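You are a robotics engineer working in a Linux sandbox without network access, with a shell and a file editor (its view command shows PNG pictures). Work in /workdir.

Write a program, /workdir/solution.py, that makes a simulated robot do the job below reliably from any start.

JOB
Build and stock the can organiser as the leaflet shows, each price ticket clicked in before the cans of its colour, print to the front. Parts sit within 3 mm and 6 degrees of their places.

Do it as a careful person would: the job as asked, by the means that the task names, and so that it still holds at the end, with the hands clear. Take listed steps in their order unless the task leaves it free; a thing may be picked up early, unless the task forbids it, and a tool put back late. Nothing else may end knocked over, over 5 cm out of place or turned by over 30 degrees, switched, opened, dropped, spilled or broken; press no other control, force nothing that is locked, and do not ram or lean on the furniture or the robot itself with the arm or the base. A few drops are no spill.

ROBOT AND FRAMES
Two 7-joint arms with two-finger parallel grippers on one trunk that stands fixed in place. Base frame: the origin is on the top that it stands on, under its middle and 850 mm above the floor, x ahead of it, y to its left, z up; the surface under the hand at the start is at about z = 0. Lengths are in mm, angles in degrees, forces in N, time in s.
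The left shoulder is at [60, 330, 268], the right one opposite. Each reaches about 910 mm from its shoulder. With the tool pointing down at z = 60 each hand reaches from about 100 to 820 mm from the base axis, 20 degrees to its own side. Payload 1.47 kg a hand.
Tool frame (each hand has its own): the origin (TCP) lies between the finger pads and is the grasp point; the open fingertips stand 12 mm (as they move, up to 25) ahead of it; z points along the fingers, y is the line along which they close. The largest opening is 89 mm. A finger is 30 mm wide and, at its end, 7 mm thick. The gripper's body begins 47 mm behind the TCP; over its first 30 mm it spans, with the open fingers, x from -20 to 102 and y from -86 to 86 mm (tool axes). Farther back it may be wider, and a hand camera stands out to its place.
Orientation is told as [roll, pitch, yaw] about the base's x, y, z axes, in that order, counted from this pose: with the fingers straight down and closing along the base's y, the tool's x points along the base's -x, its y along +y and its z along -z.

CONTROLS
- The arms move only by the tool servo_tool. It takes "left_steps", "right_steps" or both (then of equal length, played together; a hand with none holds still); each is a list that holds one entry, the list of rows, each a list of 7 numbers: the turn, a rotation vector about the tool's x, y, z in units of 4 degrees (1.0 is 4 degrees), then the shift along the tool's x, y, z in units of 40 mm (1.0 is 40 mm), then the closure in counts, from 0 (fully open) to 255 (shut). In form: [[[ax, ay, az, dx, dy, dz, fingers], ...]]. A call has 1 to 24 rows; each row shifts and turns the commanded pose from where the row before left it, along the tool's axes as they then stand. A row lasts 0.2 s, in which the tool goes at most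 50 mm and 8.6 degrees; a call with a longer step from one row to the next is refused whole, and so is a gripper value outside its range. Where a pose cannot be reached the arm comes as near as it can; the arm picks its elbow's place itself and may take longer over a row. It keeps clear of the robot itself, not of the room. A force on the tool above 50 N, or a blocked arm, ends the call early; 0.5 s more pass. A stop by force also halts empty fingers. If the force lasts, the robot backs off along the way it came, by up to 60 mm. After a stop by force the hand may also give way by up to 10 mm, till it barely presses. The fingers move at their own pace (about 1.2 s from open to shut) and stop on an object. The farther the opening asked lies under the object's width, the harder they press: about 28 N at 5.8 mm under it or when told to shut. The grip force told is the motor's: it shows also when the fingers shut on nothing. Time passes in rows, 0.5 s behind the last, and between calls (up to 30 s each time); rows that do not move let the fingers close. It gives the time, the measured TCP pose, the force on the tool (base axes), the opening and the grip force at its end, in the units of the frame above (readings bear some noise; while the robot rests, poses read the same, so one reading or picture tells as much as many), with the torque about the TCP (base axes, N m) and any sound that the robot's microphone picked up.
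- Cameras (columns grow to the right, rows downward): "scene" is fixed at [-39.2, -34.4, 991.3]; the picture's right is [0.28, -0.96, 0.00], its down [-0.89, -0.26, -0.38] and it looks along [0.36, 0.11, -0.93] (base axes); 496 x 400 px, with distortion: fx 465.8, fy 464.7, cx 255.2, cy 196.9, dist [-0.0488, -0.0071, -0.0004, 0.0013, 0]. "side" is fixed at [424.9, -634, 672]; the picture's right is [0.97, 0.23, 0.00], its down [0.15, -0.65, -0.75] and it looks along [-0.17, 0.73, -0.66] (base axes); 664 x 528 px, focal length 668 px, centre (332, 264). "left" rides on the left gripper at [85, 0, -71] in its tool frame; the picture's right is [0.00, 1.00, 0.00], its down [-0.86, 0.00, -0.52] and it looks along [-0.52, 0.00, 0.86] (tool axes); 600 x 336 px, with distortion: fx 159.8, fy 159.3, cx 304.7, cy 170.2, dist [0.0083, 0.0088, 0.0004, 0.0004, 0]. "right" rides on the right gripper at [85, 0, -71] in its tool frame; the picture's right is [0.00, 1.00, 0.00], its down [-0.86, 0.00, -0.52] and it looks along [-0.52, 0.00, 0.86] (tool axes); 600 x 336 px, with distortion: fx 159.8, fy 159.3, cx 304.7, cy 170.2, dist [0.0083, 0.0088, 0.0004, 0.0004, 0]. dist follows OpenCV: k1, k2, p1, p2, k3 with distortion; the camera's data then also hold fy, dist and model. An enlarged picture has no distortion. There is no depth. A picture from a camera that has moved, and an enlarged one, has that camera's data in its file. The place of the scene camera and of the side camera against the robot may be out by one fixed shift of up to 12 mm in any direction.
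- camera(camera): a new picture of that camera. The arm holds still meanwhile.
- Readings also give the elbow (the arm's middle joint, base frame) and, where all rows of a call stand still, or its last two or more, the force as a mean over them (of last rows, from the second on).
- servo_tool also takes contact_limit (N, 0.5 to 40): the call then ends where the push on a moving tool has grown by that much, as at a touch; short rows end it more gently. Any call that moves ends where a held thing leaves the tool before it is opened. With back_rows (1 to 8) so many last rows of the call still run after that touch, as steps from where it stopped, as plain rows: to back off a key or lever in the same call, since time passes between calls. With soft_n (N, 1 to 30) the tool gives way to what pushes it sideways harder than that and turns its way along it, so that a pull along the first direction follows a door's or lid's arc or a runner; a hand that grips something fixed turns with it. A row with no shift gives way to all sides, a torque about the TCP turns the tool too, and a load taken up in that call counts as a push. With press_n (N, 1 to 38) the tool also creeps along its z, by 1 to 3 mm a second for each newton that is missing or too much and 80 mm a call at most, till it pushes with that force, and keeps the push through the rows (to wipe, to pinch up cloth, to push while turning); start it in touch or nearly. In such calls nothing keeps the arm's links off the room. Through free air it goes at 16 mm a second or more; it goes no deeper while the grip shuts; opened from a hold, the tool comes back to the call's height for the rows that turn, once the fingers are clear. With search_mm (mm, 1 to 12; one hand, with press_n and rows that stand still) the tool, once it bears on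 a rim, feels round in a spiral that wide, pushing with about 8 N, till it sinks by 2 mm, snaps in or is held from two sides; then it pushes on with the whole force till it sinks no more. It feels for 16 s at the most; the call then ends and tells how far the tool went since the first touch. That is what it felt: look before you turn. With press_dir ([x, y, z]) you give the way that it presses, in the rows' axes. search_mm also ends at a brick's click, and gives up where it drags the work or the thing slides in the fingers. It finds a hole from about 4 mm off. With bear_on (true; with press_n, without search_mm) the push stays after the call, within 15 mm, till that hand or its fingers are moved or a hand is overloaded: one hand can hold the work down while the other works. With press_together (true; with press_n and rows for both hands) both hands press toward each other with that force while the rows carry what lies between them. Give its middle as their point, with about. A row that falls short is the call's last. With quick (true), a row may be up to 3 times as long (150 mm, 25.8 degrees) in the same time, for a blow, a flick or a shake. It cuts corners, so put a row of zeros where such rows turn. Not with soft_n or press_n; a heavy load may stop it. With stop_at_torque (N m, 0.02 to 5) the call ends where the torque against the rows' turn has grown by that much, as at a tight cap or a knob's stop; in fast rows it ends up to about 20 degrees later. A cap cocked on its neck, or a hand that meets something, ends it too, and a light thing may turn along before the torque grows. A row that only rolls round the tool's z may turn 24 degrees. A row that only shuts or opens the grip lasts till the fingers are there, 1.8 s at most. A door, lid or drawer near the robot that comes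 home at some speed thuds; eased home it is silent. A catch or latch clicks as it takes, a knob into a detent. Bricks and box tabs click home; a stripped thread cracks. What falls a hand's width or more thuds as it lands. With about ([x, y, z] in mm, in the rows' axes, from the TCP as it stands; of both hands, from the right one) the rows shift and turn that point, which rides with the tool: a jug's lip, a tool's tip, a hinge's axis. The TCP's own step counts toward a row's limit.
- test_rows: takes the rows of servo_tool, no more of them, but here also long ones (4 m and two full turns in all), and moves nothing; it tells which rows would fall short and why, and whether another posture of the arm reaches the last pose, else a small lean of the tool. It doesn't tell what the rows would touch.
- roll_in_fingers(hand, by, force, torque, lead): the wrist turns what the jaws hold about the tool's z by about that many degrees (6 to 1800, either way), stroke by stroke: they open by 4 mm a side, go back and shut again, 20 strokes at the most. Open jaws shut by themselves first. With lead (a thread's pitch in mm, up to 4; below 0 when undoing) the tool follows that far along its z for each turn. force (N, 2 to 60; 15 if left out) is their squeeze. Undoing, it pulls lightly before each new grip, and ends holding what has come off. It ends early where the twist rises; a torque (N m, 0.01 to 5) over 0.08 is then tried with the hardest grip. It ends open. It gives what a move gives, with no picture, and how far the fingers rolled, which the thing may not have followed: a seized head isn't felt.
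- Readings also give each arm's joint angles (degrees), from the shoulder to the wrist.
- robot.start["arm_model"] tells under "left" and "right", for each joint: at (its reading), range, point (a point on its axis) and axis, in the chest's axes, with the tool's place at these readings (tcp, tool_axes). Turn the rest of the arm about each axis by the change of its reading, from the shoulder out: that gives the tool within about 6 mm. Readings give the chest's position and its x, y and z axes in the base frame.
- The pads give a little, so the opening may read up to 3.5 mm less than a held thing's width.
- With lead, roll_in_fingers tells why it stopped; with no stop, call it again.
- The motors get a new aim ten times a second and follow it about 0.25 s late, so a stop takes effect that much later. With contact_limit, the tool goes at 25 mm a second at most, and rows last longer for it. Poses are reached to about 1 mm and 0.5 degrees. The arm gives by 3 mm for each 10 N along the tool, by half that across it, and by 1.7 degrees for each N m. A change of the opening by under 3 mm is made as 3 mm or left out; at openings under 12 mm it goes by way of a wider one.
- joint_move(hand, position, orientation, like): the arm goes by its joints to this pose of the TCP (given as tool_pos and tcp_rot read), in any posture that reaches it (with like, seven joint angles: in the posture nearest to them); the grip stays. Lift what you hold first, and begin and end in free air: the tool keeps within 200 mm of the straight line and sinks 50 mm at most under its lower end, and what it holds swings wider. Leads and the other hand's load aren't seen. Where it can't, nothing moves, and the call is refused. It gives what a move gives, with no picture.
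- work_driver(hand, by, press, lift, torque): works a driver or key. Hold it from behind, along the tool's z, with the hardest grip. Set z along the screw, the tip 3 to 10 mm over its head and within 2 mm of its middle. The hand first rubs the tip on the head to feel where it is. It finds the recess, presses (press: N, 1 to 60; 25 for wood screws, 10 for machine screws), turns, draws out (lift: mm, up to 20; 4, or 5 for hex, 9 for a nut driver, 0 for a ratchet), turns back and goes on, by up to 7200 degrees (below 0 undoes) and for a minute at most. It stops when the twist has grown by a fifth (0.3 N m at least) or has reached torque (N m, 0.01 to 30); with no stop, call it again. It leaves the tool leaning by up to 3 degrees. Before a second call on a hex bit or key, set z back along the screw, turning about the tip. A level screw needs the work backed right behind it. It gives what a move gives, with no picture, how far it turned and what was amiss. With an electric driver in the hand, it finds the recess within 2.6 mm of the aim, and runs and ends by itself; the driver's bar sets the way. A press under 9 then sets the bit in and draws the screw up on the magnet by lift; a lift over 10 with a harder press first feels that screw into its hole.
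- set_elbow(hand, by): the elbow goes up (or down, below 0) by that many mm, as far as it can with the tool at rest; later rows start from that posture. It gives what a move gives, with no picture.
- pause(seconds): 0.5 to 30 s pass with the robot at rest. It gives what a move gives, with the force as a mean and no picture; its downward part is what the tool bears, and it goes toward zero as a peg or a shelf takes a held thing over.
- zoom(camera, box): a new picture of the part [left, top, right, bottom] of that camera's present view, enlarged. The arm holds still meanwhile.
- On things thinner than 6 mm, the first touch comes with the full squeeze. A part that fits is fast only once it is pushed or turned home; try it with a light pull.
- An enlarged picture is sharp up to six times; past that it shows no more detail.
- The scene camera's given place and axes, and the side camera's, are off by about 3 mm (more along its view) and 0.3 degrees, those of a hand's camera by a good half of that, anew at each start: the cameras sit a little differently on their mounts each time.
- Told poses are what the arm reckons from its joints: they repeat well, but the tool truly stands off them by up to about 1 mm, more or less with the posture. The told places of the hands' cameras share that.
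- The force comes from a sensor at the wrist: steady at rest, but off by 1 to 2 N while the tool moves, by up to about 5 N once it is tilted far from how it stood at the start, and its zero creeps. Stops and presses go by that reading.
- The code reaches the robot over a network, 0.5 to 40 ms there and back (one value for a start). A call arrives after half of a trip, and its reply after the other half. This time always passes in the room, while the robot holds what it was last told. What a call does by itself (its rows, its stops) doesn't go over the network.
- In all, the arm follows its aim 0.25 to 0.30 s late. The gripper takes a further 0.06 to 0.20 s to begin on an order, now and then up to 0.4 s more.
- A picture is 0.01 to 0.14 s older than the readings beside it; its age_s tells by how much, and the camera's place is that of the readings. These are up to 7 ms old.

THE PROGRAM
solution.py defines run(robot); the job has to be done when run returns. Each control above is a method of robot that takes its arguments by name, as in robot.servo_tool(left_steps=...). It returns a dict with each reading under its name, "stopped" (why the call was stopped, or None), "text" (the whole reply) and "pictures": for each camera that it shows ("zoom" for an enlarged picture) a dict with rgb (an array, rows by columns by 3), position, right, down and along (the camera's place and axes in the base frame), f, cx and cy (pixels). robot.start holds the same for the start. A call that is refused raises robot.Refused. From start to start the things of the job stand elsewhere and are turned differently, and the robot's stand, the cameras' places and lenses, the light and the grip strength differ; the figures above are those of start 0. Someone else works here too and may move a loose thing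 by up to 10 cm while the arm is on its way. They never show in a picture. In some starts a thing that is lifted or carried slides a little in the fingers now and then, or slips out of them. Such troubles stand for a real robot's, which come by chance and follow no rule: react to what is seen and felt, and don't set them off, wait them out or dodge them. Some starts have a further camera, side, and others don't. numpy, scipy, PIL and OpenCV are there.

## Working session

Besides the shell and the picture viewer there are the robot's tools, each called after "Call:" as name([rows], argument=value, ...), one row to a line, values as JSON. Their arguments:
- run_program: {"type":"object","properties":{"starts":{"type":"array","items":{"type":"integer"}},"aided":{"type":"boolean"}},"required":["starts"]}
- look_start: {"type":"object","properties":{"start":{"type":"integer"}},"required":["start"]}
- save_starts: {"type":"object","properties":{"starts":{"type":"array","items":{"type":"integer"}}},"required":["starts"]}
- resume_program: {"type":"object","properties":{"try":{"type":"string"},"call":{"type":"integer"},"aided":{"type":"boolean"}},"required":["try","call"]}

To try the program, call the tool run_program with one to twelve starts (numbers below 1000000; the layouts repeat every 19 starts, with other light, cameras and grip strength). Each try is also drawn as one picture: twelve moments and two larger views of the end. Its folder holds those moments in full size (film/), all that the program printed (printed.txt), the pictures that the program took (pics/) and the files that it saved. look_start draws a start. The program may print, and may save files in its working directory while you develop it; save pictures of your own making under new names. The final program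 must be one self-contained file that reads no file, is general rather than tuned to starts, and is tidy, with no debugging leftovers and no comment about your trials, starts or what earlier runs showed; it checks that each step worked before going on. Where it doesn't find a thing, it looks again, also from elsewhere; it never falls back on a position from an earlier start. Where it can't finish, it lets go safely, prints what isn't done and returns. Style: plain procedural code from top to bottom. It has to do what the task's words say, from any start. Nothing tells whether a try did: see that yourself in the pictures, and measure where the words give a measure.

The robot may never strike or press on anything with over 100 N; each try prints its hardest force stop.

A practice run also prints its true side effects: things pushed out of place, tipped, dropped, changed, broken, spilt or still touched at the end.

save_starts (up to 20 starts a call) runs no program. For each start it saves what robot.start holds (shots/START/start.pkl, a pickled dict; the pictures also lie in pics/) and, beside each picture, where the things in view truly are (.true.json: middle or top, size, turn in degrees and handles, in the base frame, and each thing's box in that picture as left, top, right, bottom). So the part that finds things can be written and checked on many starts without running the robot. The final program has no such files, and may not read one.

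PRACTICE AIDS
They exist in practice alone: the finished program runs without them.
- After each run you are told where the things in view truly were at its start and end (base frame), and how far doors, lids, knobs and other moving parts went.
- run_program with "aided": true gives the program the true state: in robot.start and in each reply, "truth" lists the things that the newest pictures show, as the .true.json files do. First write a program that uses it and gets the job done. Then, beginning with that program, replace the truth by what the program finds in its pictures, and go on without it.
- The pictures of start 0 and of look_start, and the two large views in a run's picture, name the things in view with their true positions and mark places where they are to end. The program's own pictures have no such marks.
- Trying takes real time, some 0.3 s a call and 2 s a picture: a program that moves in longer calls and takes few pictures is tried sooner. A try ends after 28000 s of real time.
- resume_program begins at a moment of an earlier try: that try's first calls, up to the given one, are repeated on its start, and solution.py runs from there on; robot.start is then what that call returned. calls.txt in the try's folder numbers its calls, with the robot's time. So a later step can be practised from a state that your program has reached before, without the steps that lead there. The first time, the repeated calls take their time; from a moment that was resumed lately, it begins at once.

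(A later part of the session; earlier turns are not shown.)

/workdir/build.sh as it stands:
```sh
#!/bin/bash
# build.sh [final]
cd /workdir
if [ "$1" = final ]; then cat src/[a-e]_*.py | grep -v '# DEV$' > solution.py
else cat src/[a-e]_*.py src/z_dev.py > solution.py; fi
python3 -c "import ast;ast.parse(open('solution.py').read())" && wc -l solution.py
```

```bash
cd /workdir && cp -r src src_bak_038 && ./build.sh final && python3 dev/lint.py solution.py 115; sed -n 1,400p solution.py
```

```text
2283 solution.py
unused top []
unused in search {'score'}
undefined []
long []
lines 2283 functions 188
no doc ['run']
"""Build and stock the can organiser.

The hand cameras find the rack, the base, the cans and the tickets by fitting their outlines. Then the
leaflet's steps are done in order: each part is measured, gripped, carried, put in by feel and checked.
Parts that slip out are looked for and picked up again; parts that lean or stand aside are righted.

Lengths are in mm and angles in degrees. A pose is a 4 x 4 matrix in the robot's base frame.
A part's own frame lies in the middle of its body's lower face, x along its width and z up.
"""
from functools import lru_cache
from itertools import islice, product
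from types import SimpleNamespace

import cv2
import numpy as np
from scipy.ndimage import gaussian_filter
from scipy.optimize import least_squares
from scipy.spatial.distance import cdist
from scipy.spatial.transform import Rotation

HANDS = ("left", "right")
PLATES = ("tall stop", "low stop", "divider")

# Width, thickness and height of each body, the cut at its top corners, and where its tabs are.
SIZES = {"tall stop": (52, 4, 75), "low stop": (52, 4, 40), "divider": (140, 4, 55),
         "ticket": (47.8, 7.4, 30), "can": (53, 53, 111)}
CORNER_CUTS = {"tall stop": 8, "low stop": 8, "divider": 15, "ticket": 1}
TABS = {"tall stop": (0,), "low stop": (0,), "divider": (-40, 40), "ticket": (0,), "can": ()}
TAB_WIDTH, TAB_DEPTH = 24, 10
SLOT_SIZE = (24.6, 4.6)
# A ticket's label: corners. A can's rim: radii. Its pull tab: size and middle.
LABEL = np.array([(-20.1, -3.7, 2.8), (-20.1, -3.7, 23.4), (20.1, -3.7, 23.4), (20.1, -3.7, 2.8)])
RIM_RADII = (21, 21.4, 21.8, 22.2, 22.6)
PULL_TAB = ((13.4, 24), (0, -6.2, 108.7))
# Weights on red, green and blue that make a thing of each colour stand out from grey.
TINTS = {"red": (1, -0.5, -0.5), "green": (-0.7, 1, -0.3), "blue": (-0.8, 0, 0.8),
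         "orange": (0.7, 0, -0.7), "white": (0.33, 0.33, 0.33), "black": (-0.33, -0.33, -0.33)}

# The organiser's base: x runs from its front edge to the back, y to the left.
BASE_SIZE = (190, 226, 18)
LANES = {"black": 66, "orange": 0, "blue": -66}
TOLERANCE = 3
# The leaflet's steps in order: kind of part, colour, and x, y and yaw of its place on the base.
LEAFLET = (
    [("tall stop", "red", 62, y, -90) for y in (0, -66, 66)]
    + [("low stop", "green", -54, y, -90) for y in (-66, 0, 66)]
    + [("divider", "white", 8, y, 0) for y in (-99, -33, 33, 99)]
    + [("can", colour, 31.5, LANES[colour], 0) for colour in ("orange", "blue", "black")]
    + [("can", colour, -23.6, LANES[colour], 0) for colour in ("orange", "blue", "black")]
    + [("ticket", colour, -80, LANES[colour], -90) for colour in ("blue", "orange", "black")])

# The rack that the plates come in, and the tray with the cans and tickets.
CARRIER_TOP = 16
CARRIER_SIZE = (262, 222)
TRAY_FROM_RACK = (-10, -514, 0)
RACK_SLOTS = ([("tall stop", "red", -58, y, -90) for y in (-72, 0, 72)]
              + [("low stop", "green", -103, y, -90) for y in (-72, 0, 72)]
              + [("divider", "white", 47, y, 0) for y in (-84, -28, 28, 84)])
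TICKET_ROW, TICKET_PITCH = -100, 72

# Furniture and goods to keep clear of, as two corners of a box, counted from the rack's middle.
KEEP_OUT = [
    ((-148, 183, 0), (400, 253, 1000)),      # side frame of the shelf
    ((-198, 173, 0), (-143, 273, 180)),      # packets that hang on it
    ((-800, 305, 0), (400, 400, 1000)),      # curtain
    ((322, -1200, 0), (420, 253, 1000)),     # back rail and wall
    ((-5, -1200, 0), (330, -665, 280)),      # bottles
    ((-125, -1200, 0), (0, -720, 135)),      # other cans
    ((147, -505, 0), (330, 0, 60)),          # the leaning leaflet, in steps
    ((175, -505, 0), (330, 0, 130)),
    ((210, -505, 0), (330, 0, 200)),
    ((245, -505, 0), (330, 0, 275))]
# Room to leave to the furniture and to the idle arm: as wanted, and at the least.
MARGINS = ((15, 22), (3, 18))

# The arms: shoulder, step from each joint to the next, joint ranges, and capsules round the links
# of the left arm (link, two ends in that link's frame, radius). The right arm is its mirror image.
SHOULDERS = {"left": (60, 330, 268), "right": (60, -330, 268)}
JOINT_STEPS = [(0, 0, 0), (0, 0, 0), (0, 0, 293), (52.5, 0, 0), (-77.5, 0, 342.5), (0, 0, 0),
               (-76, 0, 97)]
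TOOL_LENGTH = 149.9
JOINT_LOW = np.array([-170, -110, -150, 15, -130, -60, -171])
JOINT_HIGH = np.array([170, 110, 150, 176, 130, 150, 171])
# A posture in which the arm is at ease, and how far each joint may be from it where the hands meet.
EASY_JOINTS = np.array([35, -5, -15, 110, 0, 70, 0])
EASY_SPAN = np.array([75, 45, 80, 48, 100, 52, 160])
LINK_CAPSULES = [
    (0, (0, 0, -100), (0, 0, 0), 50), (0, (0, 10, 0), (0, -50, 0), 50),
    (1, (0, -85, 0), (0, -85, 90), 52), (1, (0, -85, 100), (0, 0, 130), 50),
    (1, (0, 0, 130), (0, 0, 200), 48),
    (2, (0, 0, -93), (52, 0, 0), 48), (2, (52, 0, 0), (52, 30, 0), 48),
    (3, (0, 75, 0), (-67, 70, 57), 48), (3, (-77, 70, 67), (-77, 0, 77), 46),
    (3, (-77, 0, 77), (-77, 0, 177), 46),
    (4, (0, 0, -165), (0, 55, -75), 40), (4, (0, 55, -75), (0, 70, 0), 34),
    (5, (0, 40, 0), (0, -10, 0), 40), (5, (0, 0, 0), (-76, 0, 5), 42),
    (5, (-76, 0, -5), (-76, 0, 95), 42)]

# The grippers.
FULL_GAP, GAP_PER_COUNT, SHUT = 88.7, 0.348, 255
FINGER_WIDTH = 30
# How far a held part may have slid down in the fingers.
SAG = 20


# ---------------------------------------------------------------------------------------------
# Poses

def shift(x=0.0, y=0.0, z=0.0):
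    pose = np.eye(4)
    pose[:3, 3] = x, y, z
    return pose


def turn(axis, degrees):
    pose = np.eye(4)
    pose[:3, :3] = Rotation.from_euler(axis, degrees, degrees=True).as_matrix()
    return pose


def upright(x, y, z, yaw=0.0):
    return shift(x, y, z) @ turn("z", yaw)


def nudge(values):
    """The pose for a shift (three numbers) and a rotation vector in degrees (three more)."""
    pose = shift(*values[:3])
    pose[:3, :3] = Rotation.from_rotvec(np.radians(values[3:6])).as_matrix()
    return pose


def inverse(pose):
    return np.linalg.inv(pose)


def transform(pose, points):
    """Points carried by a pose, or by each of a stack of poses."""
    rotation = np.swapaxes(pose[..., :3, :3], -1, -2)
    return np.asarray(points, float) @ rotation + pose[..., None, :3, 3]


def yaw_of(pose):
    return np.degrees(np.arctan2(pose[..., 1, 0], pose[..., 0, 0]))


def wrapped(degrees):
    return (np.asarray(degrees) + 180) % 360 - 180


def unit(vectors):
    return vectors / np.linalg.norm(vectors, axis=-1, keepdims=True)


def tilt_of(pose):
    return np.degrees(np.arccos(np.clip(pose[2, 2], -1, 1)))


def levelled(pose):
    return upright(*pose[:3, 3], yaw_of(pose))


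def apart(a, b):
    """Distance and angle between two poses."""
    angle = Rotation.from_matrix(a[:3, :3].T @ b[:3, :3]).magnitude()
    return np.linalg.norm(a[:3, 3] - b[:3, 3]), np.degrees(angle)


DOWN = turn("y", 180)


# ---------------------------------------------------------------------------------------------
# Kinematics

def link_frames(hand, joints):
    """Poses of the seven links and the tool, for each row of joint angles."""
    angles = np.radians(np.atleast_2d(joints))
    frame, frames = shift(*SHOULDERS[hand]), []
    for i, step in enumerate(JOINT_STEPS):
        a, b = (2, 0) if i % 2 else (0, 1) if hand == "right" else (1, 0)
        link = np.tile(shift(*step), (len(angles), 1, 1))
        link[:, a, a] = link[:, b, b] = np.cos(angles[:, i])
        link[:, b, a] = np.sin(angles[:, i])
        link[:, a, b] = -link[:, b, a]
        frame = frame @ link
        frames.append(frame)
    frames.append(frame @ shift(z=TOOL_LENGTH) @ np.diag([-1, -1, 1, 1]))
    return np.stack(frames, 1)


def follow(hand, joints, goals, rounds):
    """Bring each posture to its goal pose by least joint motion, as the servo does.

    Returns the joint angles, whether the goal was reached, and how far from singular the arm is.
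    """
    joints = np.array(joints, float)
    lever, side = 300.0, 1 if hand == "right" else -1
    for _ in range(rounds + 1):
        frames = link_frames(hand, joints)
        tool = frames[:, 7]
        axes = side * frames[:, :7, :3, 2]
        axes[:, 1::2] = frames[:, 1:7:2, :3, 1]
        arms = (tool[:, None, :3, 3] - frames[:, :7, :3, 3]) / lever
        jacobian = np.concatenate([np.cross(axes, arms), axes], 2)
        twist = Rotation.from_matrix(goals[..., :3, :3] @ np.swapaxes(tool[:, :3, :3], 1, 2))
        error = np.c_[(goals[..., :3, 3] - tool[:, :3, 3]) / lever, twist.as_rotvec()]
        square = np.swapaxes(jacobian, 1, 2) @ jacobian
        step = (jacobian @ np.linalg.solve(square + 1e-3 * np.eye(6), error[..., None]))[..., 0]
        joints += np.degrees(step / np.maximum(1, 2 * np.abs(step).max(1, keepdims=True)))
    agility = np.sqrt(np.abs(np.linalg.eigvalsh(square)[:, 0]))
    return joints, np.abs(error).max(1) < 2e-3, agility


def in_range(joints):
    return ((joints > JOINT_LOW) & (joints < JOINT_HIGH)).all(-1)


def solve_arm(hand, seeds, goals):
    """Postures near the seeds that reach the goals, and whether they do so within the joints' ranges."""
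    spins = yaw_of(inverse(link_frames(hand, seeds)[:, 7]) @ goals)
    seeds = seeds + np.outer(spins if hand == "right" else -spins, np.eye(7)[6])
    joints, reached, _ = follow(hand, seeds, goals, 18)
    return wrapped(joints), reached & in_range(wrapped(joints))


def postures(hand, goal, count=28):
    """Joint angles that reach a pose, with the elbow in many different places."""
    rng = np.random.default_rng(0)
    wrist = transform(goal, [(0, 0, -240)])[0] - SHOULDERS[hand]
    heading = np.degrees(np.arctan2(wrist[1], wrist[0])) * (1 if hand == "right" else -1)
    swing = np.linspace(-110, 110, count)
    seeds = np.tile([heading, 0, 0, 115, 0, 70, 0], (count, 1)).astype(float)
    seeds[:, 0] += swing
    seeds[:, 1] += rng.uniform(-50, 40, count)
    seeds[:, 2] -= swing * rng.uniform(0.3, 1.1, count)
    joints, reached = solve_arm(hand, seeds, goal)
    return joints[reached]


# ---------------------------------------------------------------------------------------------
# Clearance: the robot is a set of balls, everything else a set of boxes and upright cylinders

@lru_cache(None)
def ball_row(start, end, radius, spacing):
    count = int(np.ceil(np.linalg.norm(np.subtract(end, start)) / spacing)) + 1
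    return np.c_[np.linspace(start, end, count), np.full(count, radius)]


def link_balls(hand, frames, links=range(6)):
    """Centres and radii of the balls round these links, for each posture."""
    mirror = (1, 1 if hand == "left" else -1, 1)
    rows = [(link, ball_row(start, end, radius, 40))
            for link, start, end, radius in LINK_CAPSULES if link in links]
    centres = [transform(frames[:, link], balls[:, :3] * mirror) for link, balls in rows]
    return np.concatenate(centres, 1), np.concatenate([balls[:, 3] for _, balls in rows])


def fingertip(gap):
    """How far the fingertips stand ahead of the TCP at this opening."""
    return 24.5 - 12.5 * (max(gap - 25, 0) / 64) ** 2


@lru_cache(None)
def tool_balls(gap):
    """Balls round the gripper and its camera, in the tool's frame."""
    tip, half = fingertip(gap), gap / 2
    rows = [ball_row((0, -34, -66), (0, 34, -66), 19, 17),
            ball_row((0, -26, -90), (0, 26, -90), 27, 26),
            ball_row((0, -14, -120), (0, 14, -120), 38, 28),
            ball_row((0, 0, -150), (0, 0, -200), 42, 50),
            ball_row((-42, 0, -93), (-42, 0, -106), 16, 13),
            ball_row((40, 0, -100), (78, 0, -88), 14, 19),
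            ball_row((88, 0, -78), (97, 0, -84), 17, 10)]
    for side in (-1, 1):
        pad, rib = side * (half + 3.3), side * (half + 8.5)
        for z in (tip - 3.3, tip - 13, tip - 24):
            rows.append(ball_row((-12.7, pad, z), (12.7, pad, z), 3.3, 6.5))
        for z in (tip - 11, tip - 22):
            rows.append(ball_row((-5, rib, z), (5, rib, z), 4, 10))
        rows.append(ball_row((0, side * (half + 8), -24), (0, side * (34 + 0.43 * gap), -45), 15, 14))
    return np.concatenate(rows)


def body_balls(gap):
    """Balls round the gripper and its camera, without the fingers."""
    return tool_balls(gap)[tool_balls(gap)[:, 3] > 10]


def profile(kind):
    """The corners round the face of a plate or ticket, with its tabs."""
    half, height, cut = SIZES[kind][0] / 2, SIZES[kind][2], CORNER_CUTS[kind]
    corners = [(half, 0), (half, height - cut), (half - cut, height),
               (cut - half, height), (-half, height - cut), (-half, 0)]
    for tab in TABS[kind]:
        left, right = tab - TAB_WIDTH / 2, tab + TAB_WIDTH / 2
        corners += [(left, 0), (left, -TAB_DEPTH), (right, -TAB_DEPTH), (right, 0)]
    return np.insert(np.array(corners, float), 1, 0, axis=1)


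def load_balls(kind, in_hand):
    """Balls round a held part, in the tool's frame."""
    if kind == "can":
        foot = [(20 * np.cos(angle), 20 * np.sin(angle), 6, 6.5) for angle in np.radians(range(0, 360, 45))]
        balls = np.r_[foot, ball_row((0, 0, 27), (0, 0, 80), 26.5, 27)] - (0, 0, SAG, 0)
    else:
        end, low = SIZES[kind][0] / 2 - 4, 4 - TAB_DEPTH - SAG
        balls = np.r_[ball_row((-end, 0, low), (end, 0, low), 4, 15), np.insert(profile(kind)[:6], 3, 2, axis=1)]
    return np.c_[transform(in_hand, balls[:, :3]), balls[:, 3]]


def block(pose, size, radius=0.0):
    """An obstacle that stands on a pose, with its upright edges rounded by the radius."""
    half = np.array(size, float) / 2
    centre = pose @ shift(z=half[2])
    return SimpleNamespace(inward=inverse(centre), half=half - (radius, radius, 0), radius=radius,
                           middle=centre[:3, 3], extent=np.abs(centre[:3, :3]) @ half)


def box(low, high):
    middle = np.add(low, high) / 2
    return block(shift(middle[0], middle[1], low[2]), np.subtract(high, low))


def part_block(part, spread=0.0):
    width, thickness, height = SIZES[part.kind]
    radius = spread + (width / 2 if part.kind == "can" else 0)
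    return block(part.pose, (width + 2 * spread, thickness + 2 * spread, height), radius)


def stand_blocks():
    """The table top, the camera mast with its foot, and the arms' pedestals with the room kept round them."""
    found = [box((-900, -1500, -100), (1200, 1500, 0)),
             box((-110, -28, 0), (65, 28, 105)), block(shift(), (92, 92, 95), 46),
             block(shift(12, -4, 100) @ turn("y", -15.3), (70, 70, 900), 35)]
    for x, y, _ in SHOULDERS.values():
        found += [block(shift(x, y), (150, 150, 168), 75), block(shift(x, y), (170, 170, 30), 85)]
    return found


def furniture_blocks(cell, margin=0):
    return [box(cell.anchor + low - margin, cell.anchor + high + margin)
            for low, high in KEEP_OUT if cell.anchor is not None]


def obstacles(cell, without=None, spread=0.0):
    """The robot's stand, the furniture and the things of the job, as far as they are known."""
    found = stand_blocks() + furniture_blocks(cell, cell.margins[0])
    found += [block(pose, (*CARRIER_SIZE, CARRIER_TOP - 2)) for pose in cell.carriers.values()]
    if cell.base is not None:
        found.append(block(cell.base @ shift(z=-BASE_SIZE[2]), BASE_SIZE))
    return found + [part_block(part, spread) for part in cell.parts if part is not without]


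def is_over(carrier, point):
    return (np.abs(transform(inverse(carrier), [point])[0, :2]) < np.divide(CARRIER_SIZE, 2)).all()


def gaps(blocks, centres, radii):
    """For each set of balls, its gap to each of the obstacles, up to 60 mm."""
    found = np.full((len(centres), len(blocks)), 60.0)
    low, high = (centres - radii[:, None]).min((0, 1)), (centres + radii[:, None]).max((0, 1))
    for i, item in enumerate(blocks):
        if (np.abs(np.clip(item.middle, low, high) - item.middle) - item.extent).max() > 60:
            continue
        x, y, z = (np.abs(transform(item.inward, centres.reshape(-1, 3))) - item.half).T
        flat = (np.sqrt(np.maximum(x, 0) ** 2 + np.maximum(y, 0) ** 2)
                + np.minimum(np.maximum(x, y), 0) - item.radius)
        gap = np.sqrt(np.maximum(flat, 0) ** 2 + np.maximum(z, 0) ** 2) + np.minimum(np.maximum(flat, z), 0)
        found[:, i] = np.minimum((gap.reshape(len(centres), -1) - radii).min(1), 60)
    return found


def tool_gaps(blocks, poses, balls):
    return gaps(blocks, transform(poses, balls[:, :3]), balls[:, 3])


def arm_gaps(blocks, hand, joints, idle, load=()):
    """For each posture, the arm's gaps to the obstacles, and with its load to its shoulder and the idle arm."""
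    frames = link_frames(hand, joints)
    centres, radii = link_balls(hand, frames, range(1, 6))
    body = np.array([*body_balls(50), *load])
    whole = np.concatenate([centres, transform(frames[:, 7], body[:, :3])], 1)
    sizes = np.r_[radii, body[:, 3]]
    other_arm = (cdist(whole.reshape(-1, 3), idle[:, :3]) - idle[:, 3]).min(1).reshape(len(whole), -1)
    shoulder, shoulder_radii = link_balls(hand, frames, (0, 1))
    wrist = len(link_balls(hand, frames[:1], (1, 2, 3))[1]) + 2
    own = np.linalg.norm(whole[:, wrist:, None] - shoulder[:, None], axis=3) - shoulder_radii
    return np.c_[gaps(blocks, centres, radii), (own.min(2) - sizes[wrist:]).min(1) - 10,
                 (other_arm - sizes).min(1)]


def arm_as_balls(cell, hand, joints):
    """An idle arm as balls, with the room that the robot keeps round it."""
    frames = link_frames(hand, joints)
    centres, radii = link_balls(hand, frames)
    balls = body_balls(FULL_GAP)
    centres = np.r_[centres[0], transform(frames[0, 7], balls[:, :3])]
    return np.c_[centres, np.r_[radii, balls[:, 3]] + cell.margins[1]]


# ---------------------------------------------------------------------------------------------
# Planning
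```

```bash
cd /workdir && cat src/b_plan.py | head -c 29500
```

```text
# ---------------------------------------------------------------------------------------------
# Planning

def other(hand):
    return "left" if hand == "right" else "right"


def active_first(cell):
    return cell.active, other(cell.active)


def imagine(record, **changes):
    return SimpleNamespace(**{**vars(record), **changes})


def with_moved(cell, part, pose):
    """The cell and a part in it as they would be, were that part at this pose."""
    moved = imagine(part, pose=pose)
    return imagine(cell, parts=[moved if item is part else item for item in cell.parts]), moved


def travel_time(a, b):
    change = np.abs(a - b)
    return (change.max(-1) + 0.15 * change.sum(-1)) / 60


def detours(hand, start, goal, seed):
    """Postures over two others and round the way between them, nearest first. Higher seeds stray farther."""
    rng = np.random.default_rng(seed)
    share, spread = rng.uniform((0, 4 + 6 * seed), (1, 35), (400, 1, 2)).transpose(2, 0, 1)
    stops = start + share * (goal - start) + spread * rng.normal(size=(400, 7))
    for end in (start, goal):
        raised = np.array([shift(z=z) for z in (40, 90, 150)]) @ link_frames(hand, end)[0, 7]
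        stops = np.r_[stops, follow(hand, [end] * 3, raised, 8)[0]]
    stops = stops[in_range(stops) & (link_frames(hand, stops)[:, 7, 2, 2] < -0.5)]
    return stops[np.argsort(travel_time(start, stops) + travel_time(stops, goal))]


def route(cell, hand, start, goal):
    """Postures to pass on the way to the goal, each reached by a straight joint move, or None."""
    held = cell.held[hand]
    blocks = obstacles(cell, held and held.part, spread=12)
    idle = arm_as_balls(cell, other(hand), joints_of(cell, other(hand)))
    load = load_balls(held.part.kind, held.in_hand) if held else ()
    balls = np.array([*tool_balls(round(float(reading(cell, hand, "finger_gap")))), *load])

    def spare(joints):
        tools = link_frames(hand, joints)[:, 7]
        return np.c_[tool_gaps(blocks, tools, balls) - 8, arm_gaps(blocks, hand, joints, idle, load) - 15]

    def free(a, b):
        joints = np.linspace(a, b, int(np.abs(a - b).max() / 3) + 3)
        allowed = np.minimum(spare(joints[[0, -1]]).min(0), 0) - 2
        return all((spare(some) > allowed).all() for some in (joints[1::5], joints))

    if free(start, goal):
        return [goal]
    from_start, to_goal = [], []
    for seed in range(4):
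        stops = detours(hand, start, goal, seed)
        for stop in stops[spare(stops).min(1) > 8][:120]:
            first, second = free(start, stop), free(stop, goal)
            if first and second:
                return [stop, goal]
            from_start += [stop] * first
            to_goal += [stop] * second
        for a, b in sorted(product(from_start, to_goal), key=lambda pair: travel_time(*pair))[:120]:
            if free(a, b):
                return [a, b, goal]
    return None


def stances(blocks, hand, idle, pose, offset):
    """Postures this far off a pose from which the servo can go straight to it, with costs."""
    top = joints = postures(hand, shift(*offset) @ pose)
    fine, cost = np.ones(len(top), bool), np.zeros(len(top))
    for rest in np.linspace(offset, 0, int(np.ceil(np.linalg.norm(offset) / 45)) + 1):
        if not fine.any():
            return top[:0], cost[:0]
        joints, reached, agility = follow(hand, joints, shift(*rest) @ pose, 3)
        room = arm_gaps(blocks, hand, joints, idle).min(1)
        fine &= reached & in_range(joints) & (room > 6) & (agility > 0.06)
        margin = np.minimum(joints - JOINT_LOW, JOINT_HIGH - joints).min(1)
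        cost = np.maximum(cost, np.maximum(45 - room, 0) ** 2 / 150 + np.maximum(0.2 - agility, 0) * 40
                          + np.maximum(8 - margin, 0) / 4 + np.abs(joints[:, [2, 4]]).sum(1) / 90)
    return top[fine], cost[fine]


def rest_posture(cell, hand):
    """A high posture as far out as there is room, with the bulge of the shoulder turned to the back."""
    blocks = obstacles(cell)
    joints = np.array([(85, -8, heading - 85, 85, 0, 95, -130) for heading in range(-25, 30, 5)], float)
    frames = link_frames(hand, joints)
    room = np.minimum(gaps(blocks, *link_balls(hand, frames, range(2, 6))),
                      tool_gaps(blocks, frames[:, 7], tool_balls(FULL_GAP))).min(1)
    return joints[np.argmax(np.minimum(room, 50))]


def grasp(kind, spin, lean):
    """The tool's pose in the part's frame, leaning about the line along which the fingers close."""
    if kind == "ticket":
        # By its two ends, and a little to the front, where the dividers leave room.
        hold = upright(0, -4, SIZES[kind][2] + 2, spin + 90)
    else:
        hold = upright(0, 0, SIZES[kind][2] - 14, spin)
    return hold @ turn("y", lean) @ DOWN @ shift(z=-10)


def leans(kind):
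    sizes = (7, 10, 14, 20, 30) if kind == "ticket" else (15, 30, 45)
    return [0] + [side * size for size in sizes for side in (1, -1)]


def by_fingertips(pose, lean, gap):
    """The tool's pose when its fingertips just reach a pose: with their foremost corner, if it leans."""
    back = fingertip(gap) + 4 * np.tan(np.radians(abs(lean))) + 0.4
    return pose @ turn("y", lean) @ shift(np.sign(lean) * (FINGER_WIDTH / 2 - 4), 0, -back)


def all_grasps(kind):
    """Every way to hold a plate or ticket, each with a cost: by its faces from any side, or by two edges."""
    width, thickness, height = SIZES[kind]
    found = [(grasp(kind, spin, lean), abs(lean) / 5 + spin % 180 / 20)
             for lean in leans(kind) for spin in range(0, 360, 90 if "stop" in kind else 180)]
    sides = ([(x, height - 14, 0) for x in {0, *TABS[kind]}] + [(x, 0, 180) for x in TABS[kind]]
             + [(side * (width / 2 - 14), height / 2, side * 90) for side in (1, -1)])
    for (x, z, side), lean, spin, back in product(sides, (0, 25, -25, 45, -45), (0, 180), (10, 21)):
        tool = shift(x, 0, z) @ turn("y", side + lean) @ turn("z", spin) @ DOWN @ shift(z=-back)
        found.append((tool, abs(lean) / 5 + back / 3))
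    pinches = [(height - spans(kind)[2] / 2, spin) for spin in (0, 180)]
    pinches += product((3, 15, height - 12), (90, -90)) if width < FULL_GAP else ()
    for (z, spin), face, lean, depth in product(pinches, (90, -90), (0, 15, -15, 35, -35), (thickness / 2, 10)):
        tips = shift(z=z) @ turn("x", face) @ turn("z", spin) @ shift(z=depth)
        span = grip_width(kind, tips)
        found.append((by_fingertips(tips, lean, span), abs(lean) / depth + 12 - depth / 2 + max(span - 75, 0)))
    palm = tool_balls(FULL_GAP)[tool_balls(FULL_GAP)[:, 2] < -50]
    room = tool_gaps([block(shift(), SIZES[kind])], np.array([tool for tool, _ in found]), palm)[:, 0]
    return [option for option, free in zip(found, room) if free > 3]


def spans(kind):
    """The sizes of a part through its middle, with the tab if it has one there."""
    return np.add(SIZES[kind], (0, 0, TAB_DEPTH * (0 in TABS[kind])))


def grip_width(kind, tool):
    """How wide a part is between the fingers, given the tool's pose in its frame."""
    return spans(kind)[np.argmax(np.abs(tool[:3, 1]))]


def open_gap(width):
    return min(width + (18 if width < 9 else 11), FULL_GAP)


def release_gap(width):
    return min(width + (12 if width < 9 else 6), FULL_GAP)


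def held_part(part, tool):
    return SimpleNamespace(part=part, in_hand=inverse(tool), width=grip_width(part.kind, tool))


def stands(part):
    return tilt_of(part.pose) < 8


def middle_of(part):
    return transform(part.pose, [(0, 0, SIZES[part.kind][2] / 2)])[0]


def laid_flat(part):
    """The pose of a fallen plate or ticket, were it turned about its middle until it lay flat."""
    up, middle = (0, 0, np.copysign(1, part.pose[2, 1])), shift(*middle_of(part))
    slant = Rotation.align_vectors([up], [part.pose[:3, 1]])[0].as_rotvec(degrees=True)
    return middle @ nudge([0, 0, 0, *slant]) @ inverse(middle) @ part.pose


def grasp_frame(part):
    """A part that nearly stands straight, or nearly lies flat, is taken as if it did so exactly."""
    if stands(part):
        return levelled(part.pose)
    return laid_flat(part) if apart(part.pose, laid_flat(part))[1] < 5 else part.pose


def carry_height(cell, part):
    """How far a part is lifted to pass over everything between its two places."""
    tallest = max(SIZES[item.kind][2] for item in cell.parts
                  if item.kind != "can" or part.kind in ("can", "ticket"))
    return tallest + SAG + 4 + (0 if part.kind == "can" else TAB_DEPTH)


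def spins_of(kind):
    return np.arange(0, 360, 3.75 if kind == "can" else 180)


def way_in(tools):
    """The steepest direction from which the open fingers can slide over a part."""
    closing = tools[..., :3, 1]
    return unit((0, 0, 1) - closing * closing[..., 2:])


def room_for(blocks, tools, gap, distances=(0, 12, 30, 60)):
    """The room that the open hand has at these distances on its way in to each of the poses."""
    poses = np.tile(tools, (len(distances), 1, 1, 1))
    poses[..., :3, 3] += np.multiply.outer(distances, way_in(tools))
    return tool_gaps(blocks, poses.reshape(-1, 4, 4), tool_balls(gap)).min(1).reshape(-1, len(tools)).min(0)


def grips_alone(cell, part, tool):
    """Whether the fingers would shut on this part alone, where it has fallen against another or another on it."""
    others = [part_block(item) for item in cell.parts
              if item is not part and part.kind != "can" and not (stands(item) and stands(part))]
    return (tool_gaps(others, (grasp_frame(part) @ tool)[None], tool_balls(grip_width(part.kind, tool))) > 3).all()


def untried(cell, hand, joints):
    """Which of these postures are unlike those that have failed."""
    failed = np.reshape(cell.failed[hand], (-1, 7))
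    return (np.abs(joints[:, None] - failed).max(2) > 12).all(1)


def stances_over(cell, hand, part, tool, room):
    """Postures over a pose of the tool that have not failed before: rows of joint angles and cost."""
    idle = arm_as_balls(cell, other(hand), cell.rest[other(hand)])
    joints, cost = stances(obstacles(cell, part), hand, idle, tool, (0, 0, carry_height(cell, part)))
    return np.c_[joints, cost + max(9 - room, 0) ** 2 / 5][untried(cell, hand, joints)]


def stations(cell, hand, part, tools, gap, wanted=()):
    """Ways to stand over these poses of the tool, one for each spin of a part: spin, posture and cost."""
    spins, room = spins_of(part.kind), room_for(obstacles(cell, part), tools, gap)
    chosen, found = [], []
    for i in np.argsort(-room):
        distinct = all(abs(wrapped(spins[i] - spin)) > 25 for spin in chosen)
        if room[i] > np.clip(room.max() - 1, -1, 1.5) and (distinct or spins[i] % 180 in wanted):
            chosen.append(spins[i])
            found += [(spins[i], *row) for row in stances_over(cell, hand, part, tools[i], room[i])]
    return np.reshape(found, (-1, 9))


def turning_cost(kind, angles):
    """A ticket has to face the front, a can had better, and a plate is the same on both faces."""
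    half_round, otherwise = {"ticket": (1e6, 1e6), "can": (10, 20)}.get(kind, (0, 1e6))
    return np.select([angles % 360 == 0, angles % 180 == 0], [0, half_round], otherwise)


def new_plan(part, hand, tool, posture, cost):
    return SimpleNamespace(part=part, hand=hand, grasp=tool, posture=posture, cost=cost,
                           stroke=None, stopover=None)


def plan_transfer(cell, part, seat, deeper=0):
    """Choose the hand, the grasp and the posture for taking a part that is to go to a pose, or None."""
    best = None
    for lean in leans(part.kind):
        grasps = shift(z=-deeper) @ np.array([grasp(part.kind, spin, lean) for spin in spins_of(part.kind)])
        width = grip_width(part.kind, grasps[0])
        for hand in active_first(cell):
            effort = abs(lean) / 5 + (hand != cell.active) * 3
            if best and best.cost < effort + 9 or not all(grips_alone(cell, part, tool) for tool in grasps[:2]):
                continue
            puts = stations(cell, hand, part, seat @ grasps, release_gap(width))
            if not len(puts):
                continue
            picks = stations(cell, hand, part, grasp_frame(part) @ grasps, open_gap(width), puts[:, 0] % 180)
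            if not len(picks):
                continue
            cost = (effort + turning_cost(part.kind, picks[:, None, 0] - puts[:, 0])
                    + (picks[:, 8] + travel_time(joints_of(cell, hand), picks[:, 1:8]))[:, None]
                    + puts[:, 8] + travel_time(picks[:, None, 1:8], puts[:, 1:8]))
            i, j = np.unravel_index(np.argmin(cost), cost.shape)
            if cost[i, j] < (best.cost if best else 1e3):
                tool = shift(z=-deeper) @ grasp(part.kind, picks[i, 0], lean)
                best = new_plan(part, hand, tool, picks[i, 1:8], cost[i, j])
                best.lean, best.put, best.spin = lean, puts[j, 1:8], picks[i, 0] - puts[j, 0]  # DEV
    return best


def plan_delivery(cell, hand, held, seat):
    """The spin that a held part will have at a pose, the posture over it and the cost, or None."""
    kind = held.part.kind
    tools = np.array([seat @ turn("z", spin) @ inverse(held.in_hand) for spin in spins_of(kind)])
    if tilt_of(tools[0] @ DOWN) > 50:
        return None
    puts = stations(cell, hand, held.part, tools, release_gap(held.width), wanted=[0])
    cost = puts[:, 8] + turning_cost(kind, puts[:, 0]) + travel_time(joints_of(cell, hand), puts[:, 1:8])
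    if not len(puts) or cost.min() > 1e3:
        return None
    best = puts[np.argmin(cost)]
    return SimpleNamespace(spin=best[0], posture=best[1:8], cost=cost.min())


def in_reach(cell, part, seat):
    """Whether any hand could put a part into a seat, once it held it from the top."""
    return any(plan_delivery(cell, hand, held_part(part, grasp(part.kind, spin, lean)), seat)
               for lean in leans(part.kind) for hand in HANDS for spin in (0, 180))


def hands_clear(kind, giving, taking):
    """Whether one hand can take a part by one grasp while the other holds it by another."""
    def gap(a, b):
        return (cdist(transform(giving, a[:, :3]), transform(taking, b[:, :3])) - a[:, 3:] - b[:, 3]).min()

    fingers = tool_balls(release_gap(grip_width(kind, giving))), tool_balls(open_gap(grip_width(kind, taking)))
    return gap(*fingers) > 4 and gap(body_balls(FULL_GAP), body_balls(50)) > 29


@lru_cache(None)
def relay_grasps(kind):
    """The grasps from the top, and the grasps from which a part can be passed on to one of those."""
    tops = [shift(x) @ grasp(kind, spin, lean) for x, spin, lean in product(TABS[kind], (0, 180), (0, 25, -25))]
    return tops, [tool for tool, _ in all_grasps(kind) if any(hands_clear(kind, tool, top) for top in tops)]


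def hand_overs(kind, tool):
    """How often a part that is held by this grasp has to change hands before it is held from the top."""
    if tilt_of(tool @ DOWN) < 50:
        return 0
    for count, grasps in enumerate(relay_grasps(kind), 1):
        if any(hands_clear(kind, tool, taking) for taking in grasps):
            return count
    return np.inf


def plan_pick_up(cell, part, seat):
    """Choose the hand, the grasp and the posture for picking up a plate or ticket however it lies, or None."""
    if part.kind == "can" or not in_reach(cell, part, seat):
        return None
    blocks, pose = obstacles(cell, part), grasp_frame(part)
    lowest = transform(pose, profile(part.kind))[:, 2].min() - abs(pose[2, 1]) * SIZES[part.kind][1] / 2
    floor = block(shift(*pose[:2, 3], min(lowest, CARRIER_TOP) - 50), (400, 400, 50))
    options = []
    for tool, cost in all_grasps(part.kind):
        tilt, gap = tilt_of(pose @ tool @ DOWN), open_gap(grip_width(part.kind, tool))
        fits = tilt < 62 and room_for(blocks + [floor], (pose @ tool)[None], gap)[0] > 0.5
        if fits and grips_alone(cell, part, tool):
            room = room_for(blocks, (pose @ tool)[None], gap, (6, 18, 36, 60))[0]
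            options.append((20 + cost + tilt / 8 + 10 * hand_overs(part.kind, tool), tool, room))
    best = None
    for (effort, tool, room), hand in product(sorted(options, key=lambda option: option[0]), HANDS):
        if effort + 3 > (best.cost if best else 1e3):
            break
        if hand_overs(part.kind, tool) == 0 and not plan_delivery(cell, hand, held_part(part, tool), seat):
            effort += 12
        for row in stances_over(cell, hand, part, pose @ tool, room):
            if not best or effort + row[7] < best.cost:
                best = new_plan(part, hand, tool, row[:7], effort + row[7])
                best.lean = "fallen", tilt_of(pose @ tool @ DOWN), hand_overs(part.kind, tool), grip_width(part.kind, tool), room, len(options)  # DEV
    return best


def drag_paths(cell, part):
    """Some ways along which a fallen part can slide, shortest first, each as a list of shifts."""
    balls = np.insert(edge_points(profile(part.kind), part.colour, 6)[:, :3], 3, 2, axis=1)
    blocks = obstacles(cell, part)[1:]
    # It is kept away from the edges of the top, behind the robot and beyond the rack.
    x, y, _ = middle_of(part)
    spots = [spot for spot in product(range(-300, 301, 12), repeat=2)
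             if spot[0] >= min(-40 - x, 0) and spot[1] <= max(cell.anchor[1] + 75 - y, 0)]
    room = tool_gaps(blocks, np.array([shift(*spot) for spot in spots]) @ part.pose, balls)
    allowed = np.minimum(room[spots.index((0, 0))] - 4, 2 if cell.margins == MARGINS[0] else -3)
    free = {spot for spot, gap in zip(spots, room) if (gap > allowed).all()} - {(0, 0)}
    paths = [[(0, 0)]]
    for path in paths:
        for step in sorted(product((-12, 0, 12), repeat=2), key=np.linalg.norm):
            spot = tuple(np.add(path[-1], step))
            if spot in free:
                free.remove(spot)
                paths.append(path + [spot])
    paths = [path for path in paths[:560] if len(path) > 2]
    return paths[::len(paths) // 60 + 1]


def pushing(part, path):
    """The stroke that pushes a fallen part along the start of a path, from the ground behind it."""
    move, middle = np.array(path[:6][-1]), middle_of(part)
    way = unit(move)
    rim = transform(part.pose, edge_points(profile(part.kind), part.colour, 2)[:, :3])
    rim = rim[np.abs((rim - middle)[:, :2] @ (way[1], -way[0])) < 10]
    rear = rim[np.argmin(rim[:, :2] @ way)]
    start = middle[:2] + way * ((rear - middle)[:2] @ way - 22)
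    points = [(*start, level + 1.5) for level in (0, CARRIER_TOP, BASE_SIZE[2]) if level < rear[2]]
    return SimpleNamespace(starts=[(point, point[2]) for point in points], press=0,
                           path=np.linspace((0, 0), move + 12 * way, 7))


def drawing(part, path):
    """The stroke that draws a fallen part along a path by pressing on it, best where it is highest."""
    width, thickness, height = SIZES[part.kind]
    points = list(product((0, 12 - width / 2, width / 2 - 12), (0,), (height / 2, 8, height - 8)))
    points = transform(part.pose, points) + (0, 0, thickness / 2)
    costs = np.linalg.norm(points - middle_of(part), axis=1) / 8 - points[:, 2]
    return SimpleNamespace(starts=list(zip(points, costs)), press=8, path=path[:8])


def plan_stroke(cell, part, stroke):
    """Choose the hand, its pose and the posture for a stroke with the shut fingertips, or None."""
    options = sorted(product(stroke.starts, range(0, 360, 30), (0, 20, -20, 40, -40, 55, -55)),
                     key=lambda option: option[0][1] + abs(option[2]) / 5)
    way_up = [shift(*stroke.path[-1], share * carry_height(cell, part)) for share in (0.5, 1)]
    blocks, moves = obstacles(cell, part), np.array([shift(*spot) for spot in stroke.path] + way_up)
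    for ((point, _), yaw, lean), hand in product(options, active_first(cell)):
        tool = by_fingertips(upright(*point, yaw) @ DOWN, lean, 0)
        if not stroke.press and room_for([part_block(part)], tool[None], 0)[0] < 2:
            continue
        room = room_for(blocks, moves @ tool, 0, (3 if stroke.press else 0, 30, 60)).min()
        rows = stances_over(cell, hand, part, tool, room) if room > 1 else ()
        idle = arm_as_balls(cell, other(hand), cell.rest[other(hand)])
        for row in sorted(rows, key=lambda row: row[7])[:4]:
            joints, reached, _ = follow(hand, [row[:7]] * len(moves), moves @ tool, 12)
            if (reached & in_range(joints)).all() and arm_gaps(blocks, hand, joints, idle).min() > 12:
                plan = new_plan(part, hand, inverse(grasp_frame(part)) @ tool, row[:7], row[7])
                return imagine(plan, stroke=stroke)
    return None


def plan_drag(cell, part, seat):
    """Plan to slide a fallen plate or ticket toward the nearest place where it can be picked up, or None."""
    paths = drag_paths(cell, part) if part.kind != "can" and in_reach(cell, part, seat) else []

    def can_be_picked_up(path):
        middle = middle_of(part) + (*path[-1], 0)
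        on_carrier = any(is_over(carrier, middle) for carrier in cell.carriers.values())
        drop = middle[2] - CARRIER_TOP * on_carrier - SIZES[part.kind][1] / 2
        return plan_pick_up(*with_moved(cell, part, shift(*path[-1], -drop) @ laid_flat(part)), seat)

    useful = list(islice(filter(can_be_picked_up, paths), 6))
    for means, path in product((drawing, pushing) if part.stuck % 2 else (pushing, drawing), useful):
        plan = plan_stroke(cell, part, means(part, path))
        log(cell, "  drag path", means.__name__, path, plan and (plan.hand, tilt_of(grasp_frame(part) @ plan.grasp @ DOWN)))  # DEV
        if plan:
            plan.lean = means.__name__  # DEV
            return plan
    return None


def strain(joints):
    return np.abs((joints - EASY_JOINTS) / EASY_SPAN).max(1)


def plan_meeting(cell, part, grasps):
    """Where in the air both hands can hold a part by these grasps: its pose, and the postures to start from."""
    left, right = grasps["left"], grasps["right"]
    across = unit(right[:3, 2] - left[:3, 2])
    ahead = unit(np.cross(left[:3, 2] + 0.01 * left[:3, 0], across))
    middle = shift(*(left[:3, 3] + right[:3, 3]) / 2)
    middle[:3, :3] = np.transpose([ahead, across, np.cross(ahead, across)])
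    rng = np.random.default_rng(0)
    draws = rng.uniform((300, -130, 270, -45, -65, -50), (450, 130, 430, 45, 65, 50), (1200, 6))
    poses = np.array([nudge(draw) for draw in draws]) @ inverse(middle)
    blocks, strains = obstacles(cell, part), np.zeros(len(poses))
    for hand in HANDS:
        tools = poses @ grasps[hand]
        joints, reached = solve_arm(hand, np.tile(EASY_JOINTS, (len(poses), 1)), tools @ shift(z=-35))
        free = tool_gaps(blocks, tools, tool_balls(FULL_GAP)).min(1) > 25
        strains = np.maximum(strains, np.where(reached & free, strain(joints), np.inf))
    for pose in poses[np.argsort(strains)[:min(15, np.sum(strains < 1.3))]]:
        idle, starts = arm_as_balls(cell, other(cell.active), cell.rest[other(cell.active)]), {}
        for hand in active_first(cell):
            tool = pose @ grasps[hand]
            joints, cost = stances(blocks, hand, idle, tool, -70 * tool[:3, 2])
            usable = (strain(joints) < 1) & untried(cell, hand, joints)
            if not usable.any():
                break
            starts[hand] = joints[usable][np.argmin(cost[usable])]
            idle = arm_as_balls(cell, hand, follow(hand, [starts[hand]], tool, 6)[0][0])
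        if len(starts) == 2:
            log(cell, "  meeting", strains.min(), pose, starts["left"], starts["right"])  # DEV
            return pose, starts
    log(cell, "  no meeting", strains.min())  # DEV
    return None


def plan_hand_over(cell, seat):
    """The grasp with which the other hand is to take over the held part, and where they meet, or None."""
    held, taker = cell.held[cell.active], other(cell.active)
    kind, giving, options = held.part.kind, inverse(held.in_hand), []
    for taking, cost in all_grasps(kind) if kind != "can" else ():
        if hands_clear(kind, giving, taking):
            delivery = plan_delivery(cell, taker, held_part(held.part, taking), seat)
            cost += delivery.cost if delivery else 60 + 20 * abs(hand_overs(kind, taking) - 1)
            options.append((cost, taking))
    log(cell, "  hand-over options", len(options), sorted(option[0] for option in options)[:3])  # DEV
    for _, taking in sorted(options, key=lambda option: option[0])[:20]:
        meeting = plan_meeting(cell, held.part, {cell.active: giving, taker: taking})
        if meeting:
            return SimpleNamespace(grasp=taking, pose=meeting[0], postures=meeting[1])
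    return None


def seat_pose(base, step):
    _, _, x, y, yaw = LEAFLET[step]
    return base @ upright(x, y, 0, yaw)


def spare_parts(cell, step):
    """The loose parts that would do for a step: those that lie about, then the farthest first."""
    def order(part):
        distance = apart(part.pose, cell.base)[0]
        return stands(part) and part.misses > 1, stands(part) and distance > 120, -distance

    parts = [part for part in cell.parts if part.step is None and (part.kind, part.colour) == LEAFLET[step][:2]]
    return sorted(parts, key=order)


def free_slots(cell, part):
    """The places in the rack or on the tray where such a part has stood, and none stands now."""
    others = [item.pose for item in cell.parts if item is not part]
    return [slot for kind, slot in cell.vacated
            if kind == part.kind and all(apart(slot, pose)[0] > 35 for pose in others)]


def stopovers(cell, part, seat):
    """The free slots from which a part could be taken to its seat."""
    for slot, spin in product(free_slots(cell, part), (0, 180) if part.kind == "ticket" else (0,)):
        if plan_transfer(*with_moved(cell, part, slot @ turn("z", spin)), seat):
            yield slot @ turn("z", spin)


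def plan_stopover(cell, part, seat):
    """Plan to bring a part to a slot from which it can be taken to its seat, or None."""
    for slot in stopovers(cell, part, seat):
        plan = plan_transfer(cell, part, slot)
        if plan:
            return imagine(plan, stopover=slot)
    return None


def plan_step(cell, step):
    """Plan the next move for a step, with as much room to the furniture as can be had, or None."""
    seat = seat_pose(cell.base, step)
    for ranks in ((0, 1), (2,)):
        for margins, rank, part in product(MARGINS, ranks, spare_parts(cell, step)):
            cell.margins = margins
            planners = ((plan_transfer, plan_stopover, plan_pick_up) if stands(part) else
                        (plan_pick_up, plan_drag) if part.misses < 2 else (plan_drag, plan_pick_up))
            plan = rank < len(planners) and planners[rank](cell, part, seat)
            if plan:
                return plan
    return None


def hardest_step(cell, base, limit):
    """The cost of the hardest outer part that is still to come, were the base at this pose."""
    worst = 0
    for step in reversed(range(len(LEAFLET))):
        kind, _, _, y, _ = LEAFLET[step]
        spare = [part for part in spare_parts(cell, step) if stands(part)][-1:]
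        if spare and kind != "can" and abs(y) >= 66 and worst < limit:
            built = [SimpleNamespace(kind=LEAFLET[i][0], pose=seat_pose(base, i)) for i in range(step)]
            plan = plan_transfer(imagine(cell, base=base, parts=built + spare), spare[0], seat_pose(base, step))
            worst = max(worst, plan.cost if plan else np.inf)
    return worst


def best_slide(cell):
    """How far ahead the base has to be slid so that the hands can reach all of its places."""
    best, lowest = 0, np.inf
    for distance in (0, 25, -25, 45, -45, 70, 100, 130):
        if lowest < 22 or abs(distance) > 45 and lowest < np.inf:
            break
        cost = hardest_step(cell, shift(distance) @ cell.base, lowest - 4)
        if cost < lowest - 4:
            best, lowest = distance, cost
        log(cell, "   slide", distance, cost)  # DEV
    return best
```

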